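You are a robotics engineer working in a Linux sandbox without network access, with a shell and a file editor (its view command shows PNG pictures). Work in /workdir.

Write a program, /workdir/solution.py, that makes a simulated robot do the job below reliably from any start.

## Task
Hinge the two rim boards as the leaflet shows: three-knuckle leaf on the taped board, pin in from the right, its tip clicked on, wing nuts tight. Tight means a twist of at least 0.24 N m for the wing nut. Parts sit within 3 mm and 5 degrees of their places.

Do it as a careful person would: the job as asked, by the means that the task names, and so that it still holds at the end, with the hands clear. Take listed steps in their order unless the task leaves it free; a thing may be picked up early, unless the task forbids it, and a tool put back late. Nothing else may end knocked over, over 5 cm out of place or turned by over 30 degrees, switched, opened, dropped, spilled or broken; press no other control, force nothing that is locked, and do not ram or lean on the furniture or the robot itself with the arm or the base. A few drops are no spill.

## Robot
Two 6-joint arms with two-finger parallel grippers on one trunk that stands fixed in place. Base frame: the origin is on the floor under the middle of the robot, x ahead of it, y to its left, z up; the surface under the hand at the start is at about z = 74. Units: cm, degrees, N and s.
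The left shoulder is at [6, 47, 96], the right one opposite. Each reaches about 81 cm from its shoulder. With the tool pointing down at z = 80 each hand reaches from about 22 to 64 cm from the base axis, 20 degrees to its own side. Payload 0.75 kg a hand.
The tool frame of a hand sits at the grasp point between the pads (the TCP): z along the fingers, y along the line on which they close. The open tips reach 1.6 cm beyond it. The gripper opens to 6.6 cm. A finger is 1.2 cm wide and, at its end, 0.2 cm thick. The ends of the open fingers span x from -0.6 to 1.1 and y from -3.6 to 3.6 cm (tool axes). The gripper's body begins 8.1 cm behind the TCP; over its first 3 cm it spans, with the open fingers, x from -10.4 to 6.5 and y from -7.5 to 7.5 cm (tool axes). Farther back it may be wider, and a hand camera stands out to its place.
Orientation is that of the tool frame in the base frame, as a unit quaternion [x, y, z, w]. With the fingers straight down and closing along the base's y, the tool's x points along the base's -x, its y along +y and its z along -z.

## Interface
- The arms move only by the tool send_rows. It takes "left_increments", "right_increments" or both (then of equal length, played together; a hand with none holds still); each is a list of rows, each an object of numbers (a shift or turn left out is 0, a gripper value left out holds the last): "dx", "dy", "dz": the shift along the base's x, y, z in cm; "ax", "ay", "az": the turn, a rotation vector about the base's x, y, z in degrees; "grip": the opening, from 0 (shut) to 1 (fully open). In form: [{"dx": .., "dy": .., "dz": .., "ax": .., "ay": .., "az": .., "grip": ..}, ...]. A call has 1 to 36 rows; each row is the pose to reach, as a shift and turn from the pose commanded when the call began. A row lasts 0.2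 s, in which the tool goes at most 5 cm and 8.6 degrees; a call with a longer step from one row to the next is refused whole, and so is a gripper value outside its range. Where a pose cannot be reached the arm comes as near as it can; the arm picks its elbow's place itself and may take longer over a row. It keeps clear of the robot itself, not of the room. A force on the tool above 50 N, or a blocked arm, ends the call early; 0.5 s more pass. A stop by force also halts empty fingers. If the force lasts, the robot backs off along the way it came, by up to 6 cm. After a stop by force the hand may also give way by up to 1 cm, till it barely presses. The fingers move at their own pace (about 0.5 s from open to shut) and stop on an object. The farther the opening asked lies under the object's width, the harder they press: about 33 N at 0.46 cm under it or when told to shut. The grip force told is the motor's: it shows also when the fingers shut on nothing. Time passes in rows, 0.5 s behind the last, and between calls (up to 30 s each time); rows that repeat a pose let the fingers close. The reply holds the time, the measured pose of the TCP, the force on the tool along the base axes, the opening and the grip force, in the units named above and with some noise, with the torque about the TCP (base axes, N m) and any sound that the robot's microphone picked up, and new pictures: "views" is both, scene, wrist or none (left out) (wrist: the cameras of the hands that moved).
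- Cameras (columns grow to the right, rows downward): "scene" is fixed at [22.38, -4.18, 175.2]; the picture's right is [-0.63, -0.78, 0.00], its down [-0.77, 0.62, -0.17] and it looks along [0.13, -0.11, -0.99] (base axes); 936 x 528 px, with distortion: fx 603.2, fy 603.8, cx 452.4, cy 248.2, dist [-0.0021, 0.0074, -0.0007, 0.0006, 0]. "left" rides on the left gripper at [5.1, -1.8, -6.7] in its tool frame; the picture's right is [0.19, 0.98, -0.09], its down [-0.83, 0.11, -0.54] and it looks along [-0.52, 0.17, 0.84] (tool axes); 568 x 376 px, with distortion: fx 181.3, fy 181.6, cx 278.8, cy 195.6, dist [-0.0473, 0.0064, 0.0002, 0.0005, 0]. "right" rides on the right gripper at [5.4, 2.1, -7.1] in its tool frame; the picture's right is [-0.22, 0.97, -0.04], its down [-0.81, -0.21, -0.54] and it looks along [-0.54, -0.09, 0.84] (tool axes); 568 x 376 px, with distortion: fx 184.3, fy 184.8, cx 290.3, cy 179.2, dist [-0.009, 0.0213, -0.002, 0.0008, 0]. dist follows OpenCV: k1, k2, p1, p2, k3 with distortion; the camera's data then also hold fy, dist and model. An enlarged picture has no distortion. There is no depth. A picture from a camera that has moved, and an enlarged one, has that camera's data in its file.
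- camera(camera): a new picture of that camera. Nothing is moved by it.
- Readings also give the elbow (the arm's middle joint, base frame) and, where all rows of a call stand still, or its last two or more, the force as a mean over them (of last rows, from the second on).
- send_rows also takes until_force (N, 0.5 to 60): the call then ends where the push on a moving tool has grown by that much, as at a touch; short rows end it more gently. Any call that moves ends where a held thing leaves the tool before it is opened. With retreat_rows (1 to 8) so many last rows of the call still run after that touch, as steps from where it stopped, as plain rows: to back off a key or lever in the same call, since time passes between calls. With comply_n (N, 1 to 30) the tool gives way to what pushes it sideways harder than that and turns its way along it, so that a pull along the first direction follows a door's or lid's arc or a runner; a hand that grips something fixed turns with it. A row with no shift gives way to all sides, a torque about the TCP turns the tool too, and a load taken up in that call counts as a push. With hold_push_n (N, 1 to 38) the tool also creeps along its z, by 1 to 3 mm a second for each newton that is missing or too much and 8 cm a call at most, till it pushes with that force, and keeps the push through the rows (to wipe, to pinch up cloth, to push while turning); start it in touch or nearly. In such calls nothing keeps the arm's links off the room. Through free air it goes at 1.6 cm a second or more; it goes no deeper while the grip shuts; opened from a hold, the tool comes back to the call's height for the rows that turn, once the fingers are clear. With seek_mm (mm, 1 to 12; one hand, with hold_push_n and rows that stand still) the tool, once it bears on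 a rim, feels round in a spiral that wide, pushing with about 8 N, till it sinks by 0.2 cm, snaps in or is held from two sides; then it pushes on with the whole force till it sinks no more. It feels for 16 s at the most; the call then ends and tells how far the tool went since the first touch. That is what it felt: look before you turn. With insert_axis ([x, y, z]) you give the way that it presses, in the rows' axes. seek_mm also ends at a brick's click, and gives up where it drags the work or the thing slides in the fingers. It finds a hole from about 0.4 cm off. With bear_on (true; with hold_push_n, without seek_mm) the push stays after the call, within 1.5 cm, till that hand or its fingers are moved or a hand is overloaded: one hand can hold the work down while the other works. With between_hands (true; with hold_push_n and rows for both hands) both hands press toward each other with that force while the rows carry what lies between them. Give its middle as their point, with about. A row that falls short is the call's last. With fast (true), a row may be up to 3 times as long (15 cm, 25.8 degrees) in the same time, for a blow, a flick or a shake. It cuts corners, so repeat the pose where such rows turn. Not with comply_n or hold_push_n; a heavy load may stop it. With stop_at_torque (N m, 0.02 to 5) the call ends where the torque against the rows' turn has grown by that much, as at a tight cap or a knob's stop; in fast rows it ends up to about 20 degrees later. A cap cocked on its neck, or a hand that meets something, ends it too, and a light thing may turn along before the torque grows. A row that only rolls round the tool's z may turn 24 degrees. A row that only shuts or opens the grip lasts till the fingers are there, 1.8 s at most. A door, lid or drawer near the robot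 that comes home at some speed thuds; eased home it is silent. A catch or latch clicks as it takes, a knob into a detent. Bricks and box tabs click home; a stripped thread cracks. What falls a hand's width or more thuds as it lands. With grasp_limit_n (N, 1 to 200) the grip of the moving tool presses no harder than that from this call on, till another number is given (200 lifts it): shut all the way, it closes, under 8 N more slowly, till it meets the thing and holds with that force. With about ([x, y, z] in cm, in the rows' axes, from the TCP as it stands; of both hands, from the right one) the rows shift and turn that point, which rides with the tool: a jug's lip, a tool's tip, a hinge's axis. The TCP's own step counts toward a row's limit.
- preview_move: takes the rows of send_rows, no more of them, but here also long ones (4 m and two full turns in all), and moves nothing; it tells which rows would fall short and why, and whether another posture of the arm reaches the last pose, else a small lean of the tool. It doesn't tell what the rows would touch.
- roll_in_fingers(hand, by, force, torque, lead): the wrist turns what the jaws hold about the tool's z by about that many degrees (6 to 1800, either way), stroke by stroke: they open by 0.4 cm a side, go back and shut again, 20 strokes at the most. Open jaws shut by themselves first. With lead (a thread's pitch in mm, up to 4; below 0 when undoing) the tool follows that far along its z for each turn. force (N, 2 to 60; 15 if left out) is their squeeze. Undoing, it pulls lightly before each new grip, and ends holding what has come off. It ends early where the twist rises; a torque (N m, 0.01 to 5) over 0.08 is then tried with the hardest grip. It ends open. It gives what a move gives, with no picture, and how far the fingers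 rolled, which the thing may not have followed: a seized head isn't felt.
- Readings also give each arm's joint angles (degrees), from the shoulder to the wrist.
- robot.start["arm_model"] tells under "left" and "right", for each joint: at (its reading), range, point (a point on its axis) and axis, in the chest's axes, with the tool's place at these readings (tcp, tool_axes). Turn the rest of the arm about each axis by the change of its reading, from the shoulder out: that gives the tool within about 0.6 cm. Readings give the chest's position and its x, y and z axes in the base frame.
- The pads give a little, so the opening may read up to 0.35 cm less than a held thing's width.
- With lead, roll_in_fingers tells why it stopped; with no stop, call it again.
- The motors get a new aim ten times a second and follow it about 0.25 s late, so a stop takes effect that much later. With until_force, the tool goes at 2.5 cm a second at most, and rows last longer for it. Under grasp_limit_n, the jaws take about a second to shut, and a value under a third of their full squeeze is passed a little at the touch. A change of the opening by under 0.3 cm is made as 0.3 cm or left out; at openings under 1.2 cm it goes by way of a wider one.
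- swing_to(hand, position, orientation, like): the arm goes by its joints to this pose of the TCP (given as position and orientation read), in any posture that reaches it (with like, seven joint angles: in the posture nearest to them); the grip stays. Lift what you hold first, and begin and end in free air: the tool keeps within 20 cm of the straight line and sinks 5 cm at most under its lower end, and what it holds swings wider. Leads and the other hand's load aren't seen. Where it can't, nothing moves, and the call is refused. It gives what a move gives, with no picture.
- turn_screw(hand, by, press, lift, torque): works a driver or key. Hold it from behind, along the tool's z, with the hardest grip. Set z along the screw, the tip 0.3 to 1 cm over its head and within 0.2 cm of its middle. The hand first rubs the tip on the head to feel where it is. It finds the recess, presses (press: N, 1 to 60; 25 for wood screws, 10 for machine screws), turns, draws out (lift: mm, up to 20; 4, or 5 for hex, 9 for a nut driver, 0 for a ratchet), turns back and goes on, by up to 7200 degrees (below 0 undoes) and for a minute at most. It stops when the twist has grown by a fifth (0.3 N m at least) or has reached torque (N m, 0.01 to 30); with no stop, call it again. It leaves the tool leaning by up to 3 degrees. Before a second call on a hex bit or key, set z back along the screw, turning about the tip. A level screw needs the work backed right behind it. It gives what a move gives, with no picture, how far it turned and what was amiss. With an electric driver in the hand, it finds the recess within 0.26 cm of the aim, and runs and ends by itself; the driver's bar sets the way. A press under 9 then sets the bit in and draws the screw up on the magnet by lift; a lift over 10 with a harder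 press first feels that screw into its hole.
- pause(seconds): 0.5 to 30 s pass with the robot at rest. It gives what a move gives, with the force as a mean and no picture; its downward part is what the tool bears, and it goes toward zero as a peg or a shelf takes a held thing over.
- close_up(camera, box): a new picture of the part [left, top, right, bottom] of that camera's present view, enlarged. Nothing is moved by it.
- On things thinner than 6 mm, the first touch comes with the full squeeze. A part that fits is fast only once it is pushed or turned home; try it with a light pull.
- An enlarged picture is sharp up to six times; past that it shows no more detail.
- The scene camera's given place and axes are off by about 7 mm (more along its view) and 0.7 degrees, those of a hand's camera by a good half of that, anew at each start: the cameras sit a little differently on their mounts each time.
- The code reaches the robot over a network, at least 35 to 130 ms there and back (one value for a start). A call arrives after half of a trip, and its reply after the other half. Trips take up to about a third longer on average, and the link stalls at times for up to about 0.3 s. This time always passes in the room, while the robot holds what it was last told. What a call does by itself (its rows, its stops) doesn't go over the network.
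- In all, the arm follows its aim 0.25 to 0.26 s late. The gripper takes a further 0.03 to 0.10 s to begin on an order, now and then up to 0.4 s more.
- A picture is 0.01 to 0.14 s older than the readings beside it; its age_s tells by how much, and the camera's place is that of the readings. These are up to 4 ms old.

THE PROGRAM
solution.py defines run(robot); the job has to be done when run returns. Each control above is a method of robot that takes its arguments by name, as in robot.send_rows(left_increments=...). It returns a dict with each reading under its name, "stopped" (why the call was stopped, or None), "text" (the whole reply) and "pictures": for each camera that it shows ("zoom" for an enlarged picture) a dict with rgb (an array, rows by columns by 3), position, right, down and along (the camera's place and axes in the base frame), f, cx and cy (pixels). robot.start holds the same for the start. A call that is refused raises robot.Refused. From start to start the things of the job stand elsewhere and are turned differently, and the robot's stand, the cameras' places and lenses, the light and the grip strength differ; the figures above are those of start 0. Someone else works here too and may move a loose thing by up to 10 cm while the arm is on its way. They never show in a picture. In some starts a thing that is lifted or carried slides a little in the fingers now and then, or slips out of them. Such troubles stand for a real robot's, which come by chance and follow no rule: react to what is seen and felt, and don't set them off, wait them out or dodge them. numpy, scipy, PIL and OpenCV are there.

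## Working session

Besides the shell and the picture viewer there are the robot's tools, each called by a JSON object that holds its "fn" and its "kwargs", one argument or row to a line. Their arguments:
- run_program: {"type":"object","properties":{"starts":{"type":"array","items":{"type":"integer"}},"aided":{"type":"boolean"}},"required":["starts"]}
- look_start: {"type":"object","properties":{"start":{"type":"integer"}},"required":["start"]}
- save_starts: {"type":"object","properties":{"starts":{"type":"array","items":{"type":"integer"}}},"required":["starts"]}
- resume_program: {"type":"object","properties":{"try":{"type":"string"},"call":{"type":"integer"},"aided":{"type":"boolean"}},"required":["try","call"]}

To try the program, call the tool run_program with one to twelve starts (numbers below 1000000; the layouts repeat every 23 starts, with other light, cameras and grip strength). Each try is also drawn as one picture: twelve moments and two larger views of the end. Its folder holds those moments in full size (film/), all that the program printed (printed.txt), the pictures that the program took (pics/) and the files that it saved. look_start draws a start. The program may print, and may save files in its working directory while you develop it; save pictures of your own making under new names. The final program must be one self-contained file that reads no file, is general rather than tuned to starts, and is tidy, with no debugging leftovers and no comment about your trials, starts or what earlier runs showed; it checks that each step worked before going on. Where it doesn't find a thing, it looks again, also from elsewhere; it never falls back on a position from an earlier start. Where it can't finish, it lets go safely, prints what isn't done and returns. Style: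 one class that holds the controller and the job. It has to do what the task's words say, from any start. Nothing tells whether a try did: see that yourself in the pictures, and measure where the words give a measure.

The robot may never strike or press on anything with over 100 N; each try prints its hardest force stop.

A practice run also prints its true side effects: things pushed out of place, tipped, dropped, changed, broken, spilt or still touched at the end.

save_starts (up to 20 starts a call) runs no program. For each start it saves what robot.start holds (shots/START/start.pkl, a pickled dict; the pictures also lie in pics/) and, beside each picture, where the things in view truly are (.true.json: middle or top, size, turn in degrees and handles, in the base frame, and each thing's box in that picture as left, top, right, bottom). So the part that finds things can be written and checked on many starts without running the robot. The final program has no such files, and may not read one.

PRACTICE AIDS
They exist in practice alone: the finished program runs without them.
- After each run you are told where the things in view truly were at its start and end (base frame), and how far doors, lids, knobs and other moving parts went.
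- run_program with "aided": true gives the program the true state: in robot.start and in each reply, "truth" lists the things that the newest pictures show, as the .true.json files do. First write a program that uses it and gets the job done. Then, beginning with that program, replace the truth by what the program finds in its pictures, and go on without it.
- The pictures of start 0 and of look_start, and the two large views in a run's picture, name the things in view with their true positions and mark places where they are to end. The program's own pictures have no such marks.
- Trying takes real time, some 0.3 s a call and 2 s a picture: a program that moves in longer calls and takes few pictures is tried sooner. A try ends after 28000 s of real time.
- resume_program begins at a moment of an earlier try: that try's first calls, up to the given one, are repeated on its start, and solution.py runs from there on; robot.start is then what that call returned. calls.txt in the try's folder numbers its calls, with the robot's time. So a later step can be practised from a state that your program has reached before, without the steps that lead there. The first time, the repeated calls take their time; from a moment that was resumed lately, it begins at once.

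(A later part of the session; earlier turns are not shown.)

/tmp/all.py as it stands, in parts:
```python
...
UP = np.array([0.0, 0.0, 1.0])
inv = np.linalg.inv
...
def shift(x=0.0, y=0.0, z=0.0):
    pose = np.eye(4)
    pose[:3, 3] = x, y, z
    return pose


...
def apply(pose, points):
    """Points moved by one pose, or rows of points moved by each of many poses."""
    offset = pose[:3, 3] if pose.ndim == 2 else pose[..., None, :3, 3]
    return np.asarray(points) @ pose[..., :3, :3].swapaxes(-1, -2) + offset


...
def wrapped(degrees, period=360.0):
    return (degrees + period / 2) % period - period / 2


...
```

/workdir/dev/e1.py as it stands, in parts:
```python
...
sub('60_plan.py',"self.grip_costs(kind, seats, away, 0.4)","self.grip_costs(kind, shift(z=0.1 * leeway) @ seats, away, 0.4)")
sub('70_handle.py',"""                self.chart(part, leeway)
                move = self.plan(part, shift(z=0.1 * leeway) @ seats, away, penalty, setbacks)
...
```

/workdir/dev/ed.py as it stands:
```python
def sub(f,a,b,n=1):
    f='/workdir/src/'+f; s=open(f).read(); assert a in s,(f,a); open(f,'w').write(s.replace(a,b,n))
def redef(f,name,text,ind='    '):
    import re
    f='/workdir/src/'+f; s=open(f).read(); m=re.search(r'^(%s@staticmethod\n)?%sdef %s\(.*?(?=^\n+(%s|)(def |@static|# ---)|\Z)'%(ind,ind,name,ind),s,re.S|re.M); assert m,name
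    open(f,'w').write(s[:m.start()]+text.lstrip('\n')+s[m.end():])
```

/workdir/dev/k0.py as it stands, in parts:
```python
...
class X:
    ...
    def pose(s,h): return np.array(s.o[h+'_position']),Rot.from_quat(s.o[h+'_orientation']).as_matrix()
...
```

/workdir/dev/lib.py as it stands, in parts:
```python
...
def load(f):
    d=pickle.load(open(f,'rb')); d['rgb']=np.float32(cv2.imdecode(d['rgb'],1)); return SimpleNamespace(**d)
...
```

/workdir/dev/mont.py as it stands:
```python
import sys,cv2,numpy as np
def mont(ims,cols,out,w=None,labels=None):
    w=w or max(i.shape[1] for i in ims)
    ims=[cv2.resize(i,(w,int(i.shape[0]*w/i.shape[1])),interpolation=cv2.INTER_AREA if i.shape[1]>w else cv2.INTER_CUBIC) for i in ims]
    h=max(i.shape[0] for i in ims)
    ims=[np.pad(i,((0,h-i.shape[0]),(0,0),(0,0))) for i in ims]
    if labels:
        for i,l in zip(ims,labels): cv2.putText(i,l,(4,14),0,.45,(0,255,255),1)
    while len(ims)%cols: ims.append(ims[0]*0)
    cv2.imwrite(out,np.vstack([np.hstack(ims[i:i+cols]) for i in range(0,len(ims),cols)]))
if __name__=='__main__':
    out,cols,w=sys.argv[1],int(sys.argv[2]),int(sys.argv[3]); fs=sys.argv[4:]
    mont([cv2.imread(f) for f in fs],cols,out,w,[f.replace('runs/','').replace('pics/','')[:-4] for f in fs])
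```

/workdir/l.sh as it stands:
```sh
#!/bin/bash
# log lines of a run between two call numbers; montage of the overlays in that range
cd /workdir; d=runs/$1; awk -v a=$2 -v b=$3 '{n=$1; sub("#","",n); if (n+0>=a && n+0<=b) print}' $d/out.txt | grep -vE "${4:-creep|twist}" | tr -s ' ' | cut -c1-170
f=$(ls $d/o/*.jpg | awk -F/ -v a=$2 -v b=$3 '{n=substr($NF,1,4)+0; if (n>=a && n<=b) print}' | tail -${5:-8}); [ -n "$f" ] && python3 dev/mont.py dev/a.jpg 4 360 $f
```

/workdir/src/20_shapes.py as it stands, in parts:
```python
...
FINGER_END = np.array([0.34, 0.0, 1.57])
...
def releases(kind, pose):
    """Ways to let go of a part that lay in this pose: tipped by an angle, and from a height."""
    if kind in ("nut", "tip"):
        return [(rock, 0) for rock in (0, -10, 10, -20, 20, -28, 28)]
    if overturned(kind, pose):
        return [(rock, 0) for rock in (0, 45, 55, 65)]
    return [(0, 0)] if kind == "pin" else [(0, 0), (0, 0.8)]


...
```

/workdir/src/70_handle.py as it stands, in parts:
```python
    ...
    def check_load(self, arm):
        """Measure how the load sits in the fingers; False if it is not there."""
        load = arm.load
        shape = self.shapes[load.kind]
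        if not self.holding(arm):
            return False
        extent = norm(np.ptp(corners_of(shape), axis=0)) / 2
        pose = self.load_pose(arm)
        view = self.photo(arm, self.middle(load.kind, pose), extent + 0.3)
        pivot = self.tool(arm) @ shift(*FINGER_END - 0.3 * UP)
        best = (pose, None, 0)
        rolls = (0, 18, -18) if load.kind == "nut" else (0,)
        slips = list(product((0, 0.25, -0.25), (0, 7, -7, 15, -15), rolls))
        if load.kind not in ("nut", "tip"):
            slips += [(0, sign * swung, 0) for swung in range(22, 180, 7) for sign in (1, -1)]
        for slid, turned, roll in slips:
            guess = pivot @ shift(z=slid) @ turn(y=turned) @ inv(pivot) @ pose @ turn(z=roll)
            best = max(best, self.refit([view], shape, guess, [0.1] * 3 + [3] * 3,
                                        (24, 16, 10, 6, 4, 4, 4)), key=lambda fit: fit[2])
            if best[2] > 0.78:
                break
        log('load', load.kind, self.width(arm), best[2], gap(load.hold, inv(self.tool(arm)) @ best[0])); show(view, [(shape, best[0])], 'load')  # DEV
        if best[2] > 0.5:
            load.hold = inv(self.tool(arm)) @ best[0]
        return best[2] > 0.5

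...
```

View /workdir/dev/a.jpg

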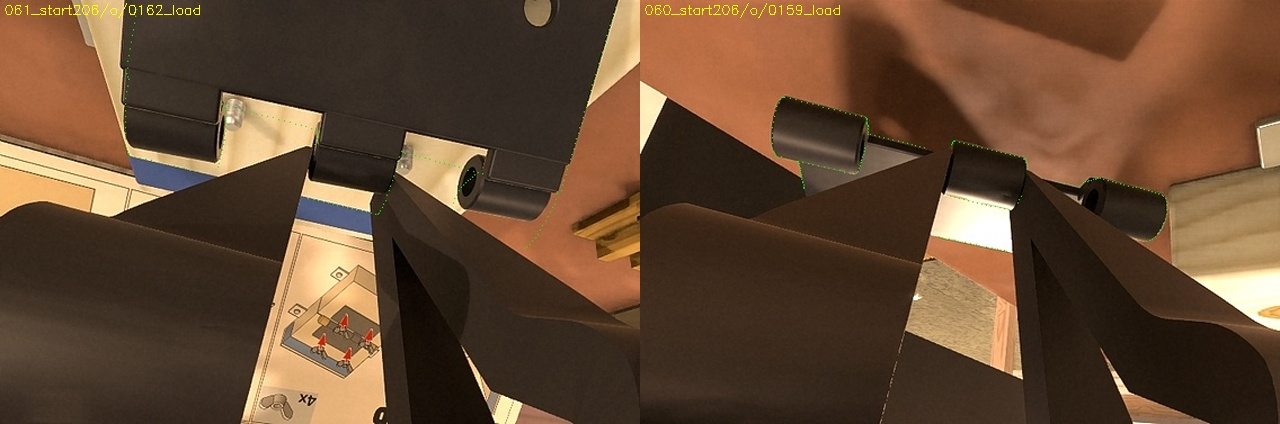

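```bash
cd /workdir && cat > /tmp/e.py <<'E'
import sys; sys.path.insert(0,'/workdir/dev')
from ed import *
sub('20_shapes.py','(0, 45, 55, 65)','(0, 44, 51, 58)')
sub('70_handle.py','''shift(*FINGER_END - 0.3 * UP)''','''shift(*FINGER_END - (0.1 if load.kind.startswith("leaf") else 0.3) * UP)''')
E
python3 /tmp/e.py; grep -n "CHECKPOINT s[23]" runs/060_start222/out.txt runs/060_start205/out.txt; awk '/CHECKPOINT s2/{f=1} /CHECKPOINT s3/{f=0} f' runs/060_start222/out.txt | grep -v "creep sink" | tr -s ' ' | cut -c1-130 | head -90
```

```text
runs/060_start222/out.txt:104:#244 CHECKPOINT s2 t 488.6 real 548
runs/060_start222/out.txt:373:#720 CHECKPOINT s3 t 1204.9 real 1072
runs/060_start205/out.txt:96:#214 CHECKPOINT s2 t 449.8 real 484
runs/060_start205/out.txt:328:#510 CHECKPOINT s3 t 792.7 real 763
#244 CHECKPOINT s2 t 488.6 real 548
#247 sight pin 0.696 [ 0.02 0.11 0.41 2.62 -0.76 1.16] h 1.166 [-1. 0. 0.01] 1.0
#247 plan pin 4.75 right 1.51 42.195 None
#250 sight pin 0.938 [ 0.13 0.17 0.06 -0.56 0.16 -0.04] h 1.229 [-1. 0. 0.] 1.0
#256 at grip [-0.03 -0.06 -0.01 -0.33 -0.1 0.01]
#259 load pin 1.38 0.947 [-0.07 -0.04 -0.03 0.12 1.05 0.19]
#261 load pin 1.38 0.861 [ 0.01 -0.02 -0.01 -0.11 -0.23 -0.15]
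#263 locate leaf3 [ 0.04 0.03 0.1 0.01 -0.08 -0.22] 0.85
#266 locate board [-0.07 0.03 0.03 -0.29 -0.17 0.18] 0.928
#269 pin check 0.846 [ 0.09 -0.01 0.07 0.29 0.17 -0.18] [-0.03 -0.05 0.03 1.91 0.24 3.46]
#274 pin check 0.743 [ 0.09 -0.01 0.07 0.29 0.17 -0.18] [-0.02 -0.02 0. 0.86 -0.02 1.08]
#276 creep 1.965 [0.12 0.01 0.24] 0.0 2.953
#277 creep 1.837 [0.17 0.01 0.22] 0.0 2.974
#278 creep 1.691 [ 0.05 0. -0.08] 0.0 2.814
#279 creep 1.636 [ 0.03 0. -0.19] 0.0 1.02
#280 creep 1.639 [0.01 0. 0.08] 0.15 0.438
#281 creep 1.617 [0. 0. 0.05] 0.143 0.502
#282 creep 1.508 [0.11 0.01 0.07] 0.075 0.36
#283 creep 1.441 [0.05 0. 0.06] 0.0 0.417
#284 creep 1.441 [0.05 0. 0.06] 0.03 0.387
#285 creep 1.409 [0.08 0.01 0.06] 0.0 0.355
#286 creep 1.329 [0.18 0.02 0.07] 0.0 0.223
#287 creep 1.26 [-0.02 -0. -0.04] 0.0 0.195
#288 creep 1.226 [-0.11 -0.01 -0.02] 0.081 0.219
#289 creep 1.143 [-0.08 -0.01 0.09] 0.0 0.43
#290 creep 1.098 [-0.03 -0. 0.08] 0.0 0.552
#291 creep 1.1 [-0.04 -0. 0.1 ] 0.03 0.592
#292 creep 1.051 [0.05 0. 0.12] 0.086 0.499
#293 creep 0.974 [-0.02 -0. 0.01] 0.0 0.543
#294 creep 0.812 [-0.05 -0. -0.13] 0.0 0.443
#295 creep 0.701 [ 0.08 0.01 -0.07] 0.0 0.45
#296 creep 0.679 [ 0.1 0.01 -0.06] 0.0 0.306
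#297 creep 0.649 [-0.01 -0. -0.04] 0.0 0.321
#298 creep 0.487 [-0.03 -0. -0. ] 0.0 0.375
#299 creep 0.381 [0. 0. 0.04] 0.0 0.434
#300 creep 0.233 [-0.05 -0. 0.03] 0.0 0.447
#301 creep 0.088 [-0.03 -0. -0.01] 0.0 0.457
#302 creep 0.066 [-0.02 -0. 0.02] 0.064 0.376
#303 creep -0.055 [-0.05 -0. 0.04] 0.0 0.467
#303 creep 9.069 [-0.05 -0. 0.04] 0.0 0.467
#304 creep 8.674 [-0.09 -0.01 -0.01] 0.0 0.564
#305 creep 8.651 [-0.07 -0.01 -0.02] 0.0 0.616
#306 creep 8.651 [-0.06 -0.01 -0.02] 0.029 0.615
#307 creep 8.641 [-0.06 -0.01 -0. ] 0.04 0.618
#308 creep 8.364 [-0.05 -0. -0.04] 0.0 0.556
#309 creep 8.335 [-0.08 -0.01 -0.05] 0.0 0.511
#310 creep 8.322 [-0.05 -0. -0.05] 0.004 0.534
#311 creep 8.292 [-0.07 -0.01 -0.06] 0.0 0.469
#312 creep 8.039 [ 0.02 0. -0.05] 0.0 0.272
#313 creep 7.471 [-0.02 -0. -0.07] 0.0 0.423
#314 creep 7.451 [-0.01 -0. -0.08] 0.0 0.383
#315 creep 7.431 [-0.03 -0. -0.07] 0.0 0.335
#316 creep 7.443 [-0.02 -0. -0.07] 0.03 0.23
#317 creep 7.137 [-0.04 -0. -0.07] 0.0 0.222
#318 creep 7.126 [-0.04 -0. -0.08] 0.01 0.182
#319 creep 7.099 [-0.07 -0.01 -0.07] 0.0 0.161
#320 creep 7.037 [-0.06 -0.01 -0.09] 0.0 0.168
#321 creep 6.844 [-0.09 -0.01 -0.05] 0.0 -0.056
#322 creep 6.691 [-0.07 -0.01 -0.05] 0.0 0.174
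#323 creep 6.662 [-0.1 -0.01 -0.03] 0.0 0.183
#324 creep 6.652 [-0.1 -0.01 -0.02] 0.008 0.228
#325 creep 6.571 [-0.13 -0.01 -0.03] 0.197 -0.043
#326 creep 6.492 [-0.13 -0.01 -0.01] 0.068 0.145
#327 creep 6.471 [-0.14 -0.01 -0.01] 0.057 0.219
#328 creep 6.427 [-0.11 -0.01 -0. ] 0.0 0.26
#329 creep 6.297 [-0.15 -0.01 -0.02] 0.088 0.063
#330 creep 6.269 [-0.18 -0.02 -0.03] 0.064 0.159
#331 creep 6.217 [-0.15 -0.01 -0.01] 0.0 0.312
#332 creep 6.188 [-0.15 -0.01 -0.02] 0.0 0.377
#333 creep 6.109 [-0.13 -0.01 0.01] 0.193 0.081
#334 creep 6.078 [-0.12 -0.01 0.01] 0.16 0.18
#335 creep 6.067 [-0.11 -0.01 0.01] 0.168 0.248
#336 creep 6.072 [-0.15 -0.01 0.02] 0.198 0.332
#337 creep 5.814 [-0.17 -0.01 0.03] 0.043 0.316
#338 creep 5.797 [-0.18 -0.02 0.02] 0.037 0.429
#339 creep 5.711 [-0.15 -0.01 -0.03] 0.0 0.539
#340 creep 5.672 [-0.15 -0.01 -0.09] 0.0 0.554
#341 creep 5.566 [-0.14 -0.01 -0.07] 0.139 0.269
#342 creep 5.535 [-0.13 -0.01 -0.06] 0.106 0.287
#343 creep 5.513 [-0.11 -0.01 -0.06] 0.093 0.309
#344 creep 5.453 [-0.1 -0.01 -0.14] 0.003 0.284
#345 creep 5.172 [-0.06 -0. -0.03] 0.0 0.207
#346 creep 5.154 [-0.07 -0.01 -0.04] 0.0 0.194
#347 creep 5.115 [-0.07 -0.01 -0.05] 0.0 0.241
#348 creep 5.084 [-0.07 -0.01 -0.06] 0.0 0.239
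#349 creep 5.017 [-0.02 -0. 0.01] 0.217 -0.168
#350 creep 4.637 [-0.01 -0. 0.16] 0.0 0.035
#351 creep 4.606 [0. 0. 0.16] 0.0 0.157
#352 creep 4.564 [0. 0. 0.17] 0.0 0.275
#353 creep 4.554 [-0.01 -0. 0.18] 0.008 0.36
```

```bash
cd /workdir && awk '/CHECKPOINT s2/{f=1} /CHECKPOINT s3/{f=0} f' runs/060_start222/out.txt | grep -v "creep sink" | tr -s ' ' | cut -c1-130 | awk '{n=substr($1,2)+0} n>353 && (n<400 && (n%2==0) || $2!="creep")' | head -80; ./l.sh 060_start222 354 560 . 12 >/dev/null
```

```text
#354 creep 4.182 [ 0.01 0. -0.02] 0.0 0.277
#356 creep 3.346 [-0.08 -0.01 -0.17] 0.0 0.362
#358 creep 2.783 [-0.23 -0.02 -0.16] 0.0 0.316
#360 creep 2.29 [-0.35 -0.03 -0.12] 0.0 0.181
#362 creep 1.777 [-0.46 -0.04 -0.06] 0.0 0.091
#364 creep 1.299 [-0.6 -0.05 -0.15] 0.0 -0.124
#366 creep 0.156 [-0.61 -0.05 -0.8 ] 0.0 -0.335
#367 pin short -0.095
#372 locate tip [ -0.36 0. -0.72 2.68 -45.84 1.86] 0.501
#373 NOTE aim off right [ 1.05 0.98 0.36 0.06 -0.39 0.67]
#374 NOTE aim off left [ 0.53 -0.38 2.18 -0.14 -0.16 0.98]
#375 sight pin 0.692 [ 0.41 -0.33 -1.19 3.73 0.52 -12.25] h 4.218 [-0.74 -0.67 0.09] 1.0
#375 plan pin inf left 1.51 120.535 None
#405 SURVEY [('nut', 0.88, 48.0, -9.0), ('nut', 0.85, 40.0, -4.0), ('nut', 0.84, 34.0, -3.0), ('nut', 0.8, 45.0, -2.0), ('tip', 0.
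#407 sight pin 0.735 [ 0.01 -0.01 -0.06 -0.29 0.06 -0.48] h 4.157 [-0.74 -0.67 0.08] 1.0
#407 plan pin inf left 1.51 120.779 None
#433 NOTE aim off right [ 0.24 -0.21 1.95 -0.22 -0.33 0.1 ]
#436 SURVEY [('nut', 0.88, 48.0, -9.0), ('nut', 0.85, 40.0, -4.0), ('nut', 0.84, 34.0, -3.0), ('nut', 0.8, 45.0, -2.0), ('tip', 0.
#438 sight pin 0.777 [-0.01 0.13 -0.11 -0.63 0.18 -0.39] h 4.046 [-0.74 -0.67 0.07] 1.0
#438 plan pin inf left 1.51 121.344 None
#465 SURVEY [('nut', 0.88, 48.0, -9.0), ('nut', 0.85, 40.0, -4.0), ('nut', 0.84, 34.0, -3.0), ('nut', 0.8, 45.0, -2.0), ('tip', 0.
#467 sight pin 0.793 [-0. 0.01 0.09 -0.74 0.11 -0. ] h 4.135 [-0.74 -0.67 0.06] 1.0
#467 plan pin inf left 1.51 121.933 None
#494 NOTE aim off right [-0.15 1.53 -1.12 0.14 0.99 -0.26]
#497 SURVEY [('nut', 0.88, 48.0, -9.0), ('nut', 0.85, 40.0, -4.0), ('nut', 0.84, 34.0, -3.0), ('nut', 0.8, 45.0, -2.0), ('tip', 0.
#499 sight pin 0.793 [-0.01 -0.03 -0.06 0.17 -0.05 0.1 ] h 4.079 [-0.74 -0.67 0.06] 1.0
#499 plan pin inf left 1.51 121.782 None
#526 SURVEY [('nut', 0.88, 48.0, -9.0), ('nut', 0.85, 40.0, -4.0), ('nut', 0.84, 34.0, -3.0), ('nut', 0.8, 45.0, -2.0), ('tip', 0.
#528 sight pin 0.782 [ 0.01 -0.06 -0.02 1.29 -0.29 0.28] h 4.055 [-0.74 -0.67 0.08] 1.0
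#528 plan pin inf left 1.51 120.692 None
#553 NOTE aim off right [-0.17 0.07 1.59 -0.05 -0.32 -0.39]
#558 SURVEY [('nut', 0.88, 48.0, -9.0), ('nut', 0.85, 40.0, -4.0), ('nut', 0.84, 34.0, -3.0), ('nut', 0.8, 45.0, -2.0), ('tip', 0.
#560 sight pin 0.756 [ 0. 0.11 0.61 -5.35 0.95 -0.33] h 4.668 [-0.74 -0.67 -0.01] 1.0
#560 plan pin 4.848 right 1.51 42.768 None
#562 NOTE aim off right [-0.2 -0.4 1.79 -0.12 0.47 -0.08]
#563 sight pin 0.853 [ 0.03 0.15 -0.08 -0.84 0.19 -0.06] h 4.583 [-0.74 -0.67 -0.03] 1.0
#588 at grip [ 0.06 0.05 0.21 0.9 -0.53 -0.58]
#591 load pin 1.38 0.915 [ 0.08 -0. 0.04 0.54 -0.74 0.71]
#593 load pin 1.38 0.817 [ 0. -0.02 0.01 0.09 0.67 0.22]
#595 locate leaf3 [-0.07 0.11 0.14 -0.07 -0.15 -1.66] 0.858
#598 locate board [-0.05 0.02 0.04 -0.3 -0.16 0.22] 0.935
#601 pin check 0.804 [-0.16 0.08 0.11 0.3 0.16 -0.22] [-0.01 -0. 0.01 1.14 0.27 1.49]
#606 pin check 0.782 [-0.16 0.08 0.11 0.3 0.16 -0.22] [ 0.01 0. 0.01 0.48 -0.03 0.82]
#644 OFFER FAILED pin
#646 load pin 1.38 0.864 [-0.01 -0.01 0.01 0.41 0.7 0.63]
#648 locate leaf3 [-0.04 0.1 0.11 -0.06 -0.12 -1.64] 0.888
#651 locate board [-0.04 0.02 0.04 -0.3 -0.15 0.11] 0.916
#654 pin check 0.803 [-0.13 0.07 0.08 0.3 0.15 -0.11] [-0. 0. -0. 0.5 -0.07 0.85]
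#659 pin check 0.744 [-0.13 0.07 0.08 0.3 0.15 -0.11] [ 0. -0.01 -0. -0.45 -0.15 -0.59]
#715 pin short 0.006
#720 locate tip [ 0.07 -0.02 -0.09 0.4 -36.23 -1.02] 0.926
#720 standoff 0.072
```

```bash
cd /workdir && ls runs/060_start222/o | awk '{n=substr($0,1,4)+0; if(n>=240&&n<=600) printf "%s ", $0}'; cd runs/060_start222/o; python3 /workdir/dev/mont.py /workdir/dev/a.jpg 4 440 0244* 0262* 0267* 0268* 0269* 0272* 0273* 0274* 0372* 0375* 0560* 0563*
```

```text
0244_loc.jpg 0247_pin.jpg 0250_pin.jpg 0259_load.jpg 0261_load.jpg 0262_loc.jpg 0263_loc.jpg 0265_loc.jpg 0266_loc.jpg 0267_pin.jpg 0268_pin.jpg 0269_pin.jpg 0272_pin.jpg 0273_pin.jpg 0274_pin.jpg 0372_loc.jpg 0375_pin.jpg 0407_pin.jpg 0438_pin.jpg 0467_pin.jpg 0499_pin.jpg 0528_pin.jpg 0560_pin.jpg 0563_pin.jpg 0591_load.jpg 0593_load.jpg 0594_loc.jpg 0595_loc.jpg 0597_loc.jpg 0598_loc.jpg 0599_pin.jpg 0600_pin.jpg 
```

View /workdir/dev/a.jpg

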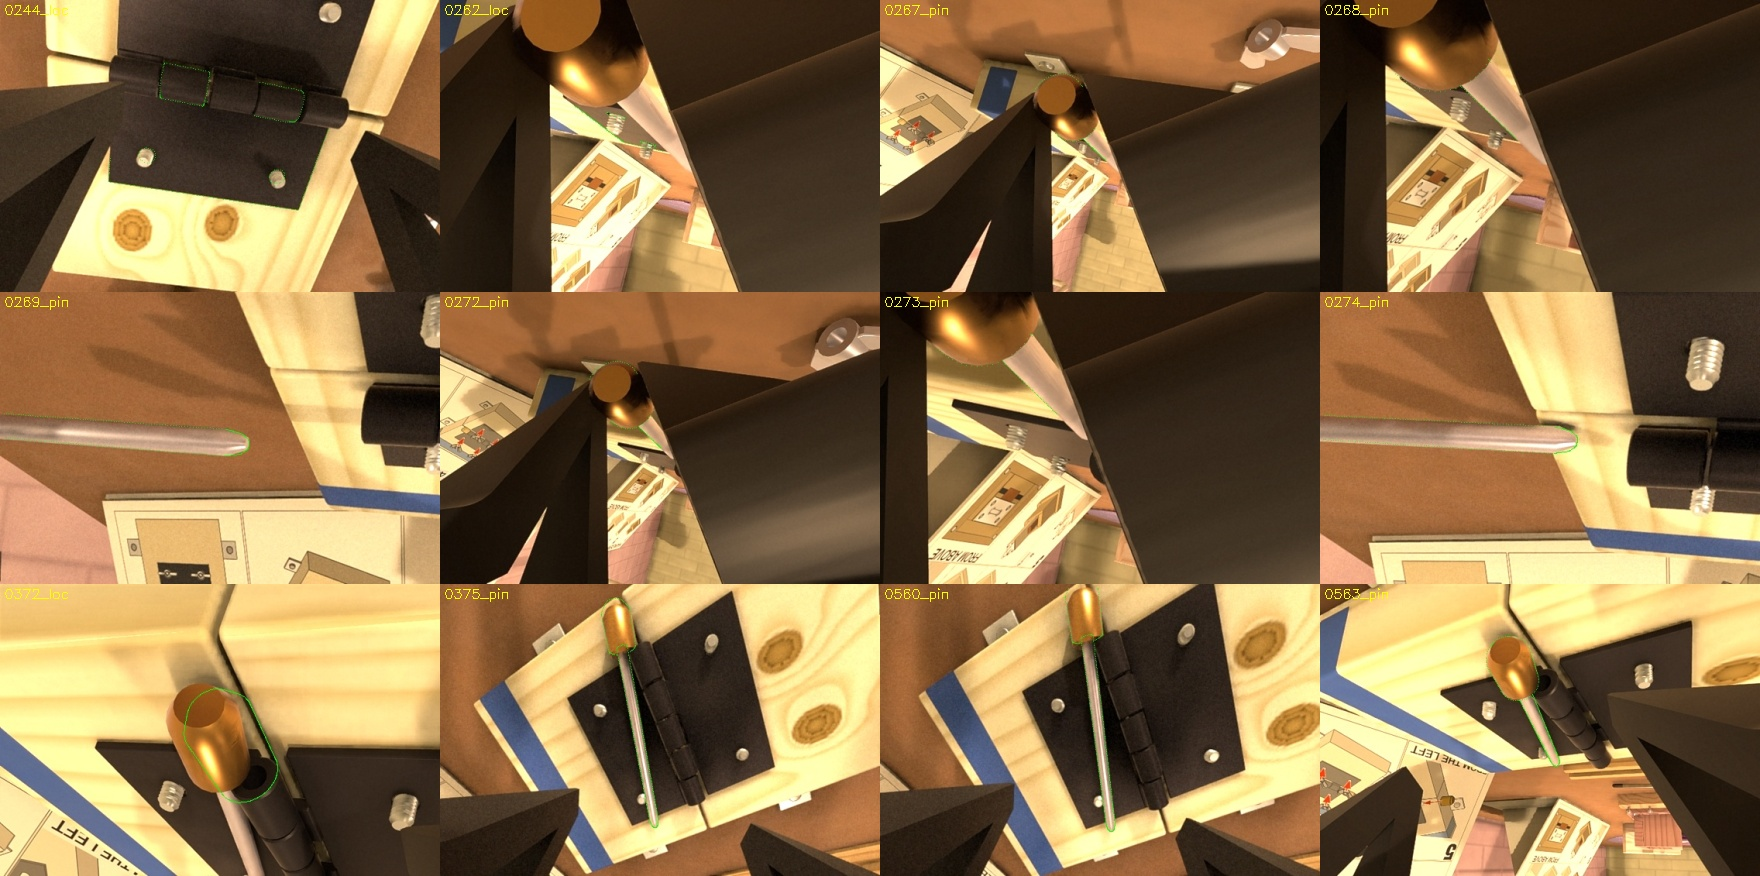

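```bash
cd /workdir && for d in runs/05[4-9]_* runs/060_*; do echo -n "$(basename $d) "; grep -E "pin check|OFFER FAILED pin|pin short" $d/out.txt | sed -E 's/\[ */[/g; s/ *\]/]/g' | awk '/check/{gsub(/[\[\]]/,""); printf "%s(%.2f p%.1f y%.1f) ", $1,$4,$14,$16} /FAILED/{printf "FAIL "} /short/{printf "short%.1f ", $4}'; echo; done; sed -n '/^def fit_edges/,/^def [a-eg-z]/p' src/30_vision.py
```

```text
054_start152 #199(0.84 p1.5 y0.8) #204(0.83 p0.0 y0.1) short0.0 
054_start153 #462(0.51 p-3.4 y-1.4) #467(0.50 p2.9 y1.4) short0.0 #584(0.75 p3.1 y2.1) #589(0.72 p-0.1 y-0.2) short0.0 
054_start154 #313(0.72 p-0.0 y0.2) #318(0.75 p-0.3 y-0.0) short-0.0 
054_start155 #276(0.57 p-1.0 y1.7) #281(0.58 p-0.3 y-0.3) short-0.0 
054_start157 #261(0.75 p-0.1 y0.3) #266(0.78 p-0.4 y-0.1) short0.1 
054_start159 #302(0.73 p-0.2 y0.1) #307(0.62 p-0.3 y-0.0) short-0.1 
054_start160 #381(0.75 p0.0 y0.1) #386(0.74 p-0.0 y0.0) short0.0 
054_start163 #205(0.79 p0.1 y0.0) #210(0.81 p-0.0 y-0.1) short0.0 
054_start167 #337(0.76 p-0.2 y0.1) #342(0.70 p-0.1 y0.1) short-0.0 
054_start174 #243(0.77 p1.7 y0.8) #248(0.75 p-0.1 y-0.1) short0.0 
055_start160 
056_start174 #250(0.82 p2.4 y1.1) #255(0.78 p-0.2 y0.1) short-0.0 
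057_start157 #260(0.82 p-0.1 y-0.1) #265(0.73 p-0.2 y-0.0) short0.1 
058_start180 #244(0.77 p1.1 y1.3) #249(0.79 p0.2 y0.1) short5.2 short6.3 short6.9 short7.2 short7.5 FAIL #898(0.86 p0.6 y0.5) #903(0.75 p1.3 y0.2) FAIL #960(0.85 p0.3 y0.3) #965(0.79 p-0.8 y-0.4) short0.3 
058_start182 #276(0.68 p2.8 y1.2) #281(0.60 p-3.0 y-1.1) short-0.0 
058_start183 #215(0.73 p-0.3 y0.3) #220(0.69 p0.0 y-0.1) short-0.0 
058_start190 #320(0.74 p-1.4 y-0.4) #325(0.72 p-0.8 y-0.3) short6.6 short-0.0 
058_start197 #229(0.74 p1.7 y1.2) #234(0.65 p0.3 y2.1) FAIL #278(0.69 p0.0 y0.9) #283(0.75 p-0.2 y-0.5) short-0.1 
058_start198 #204(0.72 p1.2 y0.5) #209(0.64 p-1.4 y-0.2) short-0.1 
058_start199 #241(0.80 p0.6 y1.2) #246(0.74 p-0.1 y-0.3) FAIL #303(0.81 p0.0 y-0.1) #308(0.74 p0.8 y1.3) FAIL #371(0.85 p-1.5 y-2.7) #376(0.78 p-0.0 y-0.0) FAIL #431(0.87 p0.1 y-0.0) #436(0.83 p0.0 y-0.0) short5.7 short6.3 
058_start200 #282(0.74 p-0.1 y-0.1) #287(0.72 p0.0 y-0.1) short-0.0 
059_start182 
060_start203 #237(0.73 p-0.1 y-0.1) #242(0.71 p-0.5 y-0.1) short0.0 
060_start205 #241(0.74 p0.3 y0.2) #246(0.65 p2.4 y1.1) FAIL #286(0.73 p0.7 y0.4) #291(0.70 p0.6 y0.2) FAIL #327(0.72 p-0.5 y-0.2) #332(0.66 p0.4 y0.2) FAIL #373(0.69 p-0.8 y-0.2) #378(0.65 p0.2 y0.1) FAIL #447(0.77 p0.5 y0.6) #452(0.68 p-0.0 y0.2) short-0.0 
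060_start206 #497(0.59 p-0.2 y0.0) #502(0.63 p-0.2 y-0.2) short8.0 short7.9 short-0.1 
060_start220 #212(0.76 p0.0 y0.3) #217(0.77 p0.1 y0.1) short-0.0 
060_start222 #269(0.85 p1.9 y3.5) #274(0.74 p0.9 y1.1) short-0.1 #601(0.80 p1.1 y1.5) #606(0.78 p0.5 y0.8) FAIL #654(0.80 p0.5 y0.8) #659(0.74 p-0.5 y-0.6) short0.0 
060_start223 #309(0.76 p1.2 y0.8) #314(0.71 p-2.5 y-1.1) short0.0 
def fit_edges(items, spread, reaches=(16, 10, 6, 4, 3, 3)):
    """Fit parameters so that outlines lie on edges.

    items are (view, shape, place, count), where place(parameters) is the shape's pose in
    the camera's frame; spread is how far each parameter is expected to lie from zero.
    Gives the parameters, their covariance and each item's share of outline on an edge.
    """
    spread = np.array(spread, float)
    unit = np.eye(len(spread))
    x = np.zeros(len(spread))
    normal, support = unit, []
    for reach in reaches:
        slopes, offsets, strengths, owners = [], [], [], []
        for index, (view, shape, place, count) in enumerate(items):
            points, normals = outline(view, shape, place(x * spread), count)
            if len(points) < 3:
                continue
            pixels = project(view, apply(place(x * spread), points))
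            moved = [project(view, apply(place((x + 1e-3 * e) * spread), points)) for e in unit]
            slopes.append(((np.array(moved) - pixels) * normals).sum(axis=2).T / 1e-3)
            offset, strength = edges_across(view, pixels, normals, int(reach) + 3)
            offsets.append(offset)
            strengths.append(strength)
            owners.append(np.full(len(points), index))
        if not slopes:
            return x, np.diag(spread ** 2), np.zeros(len(items))
        slopes, offsets, strengths = np.vstack(slopes), np.vstack(offsets), np.vstack(strengths)
        owners, rows, step = np.concatenate(owners), np.arange(len(slopes)), 0 * x
        for width in reach * np.array([0.7, 0.5, 0.4, 0.33]):
            votes = strengths / (1 + ((offsets - (slopes @ step)[:, None]) / width) ** 2) ** 2
            best = votes.argmax(axis=1)
            weights = votes[rows, best] / (1 + 0.5 * reach) ** 2
            normal = slopes.T @ (weights[:, None] * slopes) + unit
            step = np.linalg.solve(normal, slopes.T @ (weights * offsets[rows, best]) - x)
        x = x + step
        near = np.abs(offsets - (slopes @ step)[:, None]) < 0.6 * reach
        hits = (strengths * near).max(axis=1)
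        support = [hits[owners == i].sum() / max((owners == i).sum(), 0.15 * item[3])
                   for i, item in enumerate(items)]
    return x * spread, inv(normal) * np.outer(spread, spread), np.array(support)


def edge_field(image):
```

```bash
cd /workdir/dev && cat > t_pl.py <<'E'
from lib import *
import os,re
for d in sorted(glob.glob('/workdir/runs/05[4-9]_*')+glob.glob('/workdir/runs/060_*')):
    out=[];k=0
    for l in open(d+'/out.txt'):
        if 'pin check' in l:
            k+=1
            if k%2: continue
            n=int(l.split()[0][1:]); f=f'{d}/v/{n:04d}.pkl'
            if not os.path.exists(f): continue
            a,b=load(f'{d}/v/{n-1:04d}.pkl'),load(f)
            B=inv(a.board); e=[]
            for v in (a,b):
                p=apply(B,v.pose[:3,3])-[0,0,.87]; e.append(round(np.degrees(np.arctan2(p[2],p[0]))))
            T=B@a.tools[1]
            out.append(f'#{n} own{e[0]} help{e[1]} d{abs(wrapped(e[0]-e[1],180)):.0f} tool{np.degrees(np.arctan2(-T[2,2],-T[0,2])):.0f}/{np.degrees(np.arcsin(T[1,2])):.0f}')
        elif 'OFFER FAILED pin' in l: out.append('FAIL')
    print(os.path.basename(d),*out)
E
python3 t_pl.py
```

```text
054_start152 #204 own113 help158 d45 tool97/24
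054_start153 #467 own116 help157 d41 tool148/17 #589 own122 help156 d34 tool148/17
054_start154 #318 own102 help156 d54 tool96/10
054_start155 #281 own103 help157 d54 tool86/21
054_start157 #266 own100 help160 d60 tool95/24
054_start159 #307 own107 help162 d55 tool96/15
054_start160 #386 own106 help159 d53 tool97/15
054_start163 #210 own108 help161 d53 tool96/25
054_start167 #342 own96 help160 d64 tool84/19
054_start174 #248 own110 help162 d52 tool96/18
055_start160
056_start174 #255 own112 help162 d50 tool97/19
057_start157 #265 own103 help158 d55 tool96/25
058_start180 #249 own125 help159 d34 tool108/23 FAIL #903 own119 help161 d42 tool96/37 FAIL #965 own121 help162 d41 tool96/36
058_start182 #281 own110 help160 d50 tool96/12
058_start183 #220 own112 help155 d43 tool96/14
058_start190 #325 own99 help161 d62 tool84/23
058_start197 #234 own113 help162 d49 tool96/19 FAIL #283 own116 help162 d46 tool97/19
058_start198 #209 own103 help160 d57 tool96/23
058_start199 #246 own146 help162 d16 tool121/38 FAIL #308 own146 help161 d15 tool121/40 FAIL #376 own149 help162 d13 tool121/40 FAIL #436 own144 help161 d17 tool121/40
058_start200 #287 own109 help158 d49 tool97/11
059_start182
060_start203 #242 own110 help162 d52 tool96/25
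060_start205 #246 own113 help162 d49 tool96/19 FAIL #291 own114 help162 d48 tool97/16 FAIL #332 own112 help162 d50 tool96/16 FAIL #378 own113 help162 d49 tool97/16 FAIL #452 own111 help162 d51 tool95/19
060_start206 #502 own106 help159 d53 tool96/9
060_start220 #217 own111 help160 d49 tool96/20
060_start222 #274 own147 help157 d10 tool122/37 #606 own142 help157 d15 tool120/38 FAIL #659 own142 help157 d15 tool120/37
060_start223 #314 own109 help158 d49 tool96/8
```

```bash
cd /workdir; ./l.sh 060_start205 232 284 "creep sink" 8 | awk '{n=substr($1,2)+0} $2!="creep" || n>=262'; ./l.sh 060_start205 440 480 "creep sink" 8 | awk '{n=substr($1,2)+0} $2!="creep" || n>=462'; cd runs/060_start205/o; ls | awk '{n=substr($0,1,4)+0; if(n>=214&&n<=300||n>=436&&n<=455) printf "%s ", $0}'
```

```text
#233 load pin 1.26 0.839 [ 0. 0.01 -0. 0.07 -0.32 0.18]
#235 locate leaf3 [ 0.05 -0.03 -0.01 0. -0.17 -0.31] 0.921
#238 locate board [ 0.1 0.03 0.11 -0.56 -0.52 0.13] 0.872
#241 pin check 0.74 [-0.08 -0.06 -0.13 0.56 0.52 -0.13] [-0. -0.02 0.03 0.35 -0.11 0.24]
#246 pin check 0.652 [-0.08 -0.06 -0.13 0.56 0.52 -0.13] [ 0. 0.01 0.01 2.39 -0.56 1.15]
#262 creep 0.783 [-0.03 0.01 0.01] 0.006 0.169
#263 creep 0.732 [-0.01 0. 0.02] 0.054 0.024
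#264 creep 0.733 [-0.01 0. 0.06] 0.204 0.033
#265 creep 0.698 [-0.04 0.01 0.06] 0.285 -0.006
#266 creep 0.695 [-0.05 0.01 0.11] 0.309 0.145
#267 creep 0.694 [-0.08 0.02 0.12] 0.338 0.22
#268 creep 0.704 [-0.08 0.02 0.12] 0.368 0.301
#269 creep 0.697 [-0.08 0.02 0.11] 0.518 0.228
#270 creep 0.699 [-0.11 0.02 0.14] 0.548 0.359
#271 creep 0.694 [-0.11 0.02 0.13] 0.576 0.473
#272 creep 0.7 [-0.11 0.02 0.16] 0.606 0.619
#273 creep 0.702 [-0.07 0.02 0.15] 0.756 0.614
#274 creep 0.702 [-0.09 0.02 0.15] 0.786 0.688
#275 creep 0.703 [-0.07 0.02 0.15] 0.816 0.83
#276 OFFER FAILED pin
#278 load pin 1.26 0.792 [-0.02 -0.01 0. 0.1 0.21 0.38]
#280 locate leaf3 [ 0.09 0.02 0.03 0.05 -0.16 -0.91] 0.922
#283 locate board [ 0.09 0.04 0.12 -0.57 -0.5 0.2 ] 0.875
#441 locate leaf3 [ 0.07 0.02 0.02 -0. -0.17 -0.85] 0.919
#444 locate board [ 0.08 0.03 0.1 -0.49 -0.37 0.06] 0.87
#447 pin check 0.773 [-0.07 0.01 -0.08 0.49 0.37 -0.06] [-0.01 -0.03 0.04 0.5 -0.13 0.58]
#452 pin check 0.681 [-0.07 0.01 -0.08 0.49 0.37 -0.06] [-0.03 -0.06 0.06 -0.01 0.02 0.21]
#462 creep 1.49 [ 0.08 -0.02 0.03] 0.0 0.534
#463 creep 1.444 [-0.01 0. -0.07] 0.0 0.4
#464 creep 1.328 [-0.09 0.02 0.02] 0.0 0.344
#465 creep 1.275 [ 0.01 -0. -0.02] 0.0 0.334
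#466 creep 1.256 [ 0.09 -0.02 0.07] 0.112 0.21
#467 creep 1.171 [-0.01 0. 0.04] 0.0 0.265
#468 creep 1.049 [-0. 0. 0.04] 0.0 0.256
#469 creep 0.914 [ 0.01 -0. 0.06] 0.0 0.325
#470 creep 0.774 [ 0.03 -0.01 0.08] 0.0 0.345
#471 creep 0.732 [ 0.02 -0. -0. ] 0.0 0.309
#472 creep 0.522 [-0.04 0.01 -0. ] 0.0 0.445
#473 creep 0.429 [-0.07 0.01 -0.01] 0.0 0.381
#474 creep 0.404 [-0.04 0.01 -0. ] 0.0 0.393
#475 creep 0.294 [-0.03 0.01 -0.03] 0.0 0.33
#476 creep 0.154 [-0.05 0.01 -0.02] 0.0 0.268
#477 creep -0.003 [-0.02 0. 0. ] 0.0 0.283
#477 creep 8.284 [-0.02 0. 0. ] 0.0 0.283
#478 creep 7.889 [-0. 0. -0.03] 0.0 0.285
#479 creep 7.508 [-0.02 0. -0.01] 0.0 0.336
#480 creep 7.234 [-0.01 0. -0.02] 0.0 0.226
0214_loc.jpg 0217_pin.jpg 0219_pin.jpg 0231_load.jpg 0233_load.jpg 0234_loc.jpg 0235_loc.jpg 0237_loc.jpg 0238_loc.jpg 0239_pin.jpg 0240_pin.jpg 0241_pin.jpg 0244_pin.jpg 0245_pin.jpg 0246_pin.jpg 0278_load.jpg 0279_loc.jpg 0280_loc.jpg 0282_loc.jpg 0283_loc.jpg 0284_pin.jpg 0285_pin.jpg 0286_pin.jpg 0289_pin.jpg 0290_pin.jpg 0291_pin.jpg 0437_load.jpg 0439_load.jpg 0440_loc.jpg 0441_loc.jpg 0443_loc.jpg 0444_loc.jpg 0445_pin.jpg 0446_pin.jpg 0447_pin.jpg 0450_pin.jpg 0451_pin.jpg 0452_pin.jpg 
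```

```bash
cd /workdir/runs/060_start205/o; python3 /workdir/dev/mont.py /workdir/dev/a.jpg 3 600 0245* 0246* 0241* 0290* 0291* 0452*; cd /workdir; ./l.sh 060_start205 292 420 "creep sink" 0 2>/dev/null | grep -B1 -E "FAILED"; grep -E "load pin" runs/060_start205/out.txt | tr -s ' '
```

```text
#316 creep 0.726 [-0.1 0.02 0.12] 0.817 0.511
#317 OFFER FAILED pin
--
#362 creep 0.691 [-0.06 0.01 0.14] 0.804 0.731
#363 OFFER FAILED pin
--
#409 creep 0.657 [-0.1 0.02 0.16] 0.942 0.94
#410 OFFER FAILED pin
#231 load pin 1.26 0.988 [-0.05 -0.04 -0.07 -0.16 -0.37 -0.46]
#233 load pin 1.26 0.839 [ 0. 0.01 -0. 0.07 -0.32 0.18]
#278 load pin 1.26 0.792 [-0.02 -0.01 0. 0.1 0.21 0.38]
#319 load pin 1.26 0.786 [ 0. -0.01 0.02 0.05 -0.03 0.32]
#365 load pin 1.26 0.828 [-0. 0. 0. 0.01 -0.14 0.25]
#437 load pin 1.22 0.993 [-0.03 -0.04 -0.01 0.52 0.14 1.04]
#439 load pin 1.22 0.868 [-0. 0.01 0.01 0.04 -0.12 0.03]
```

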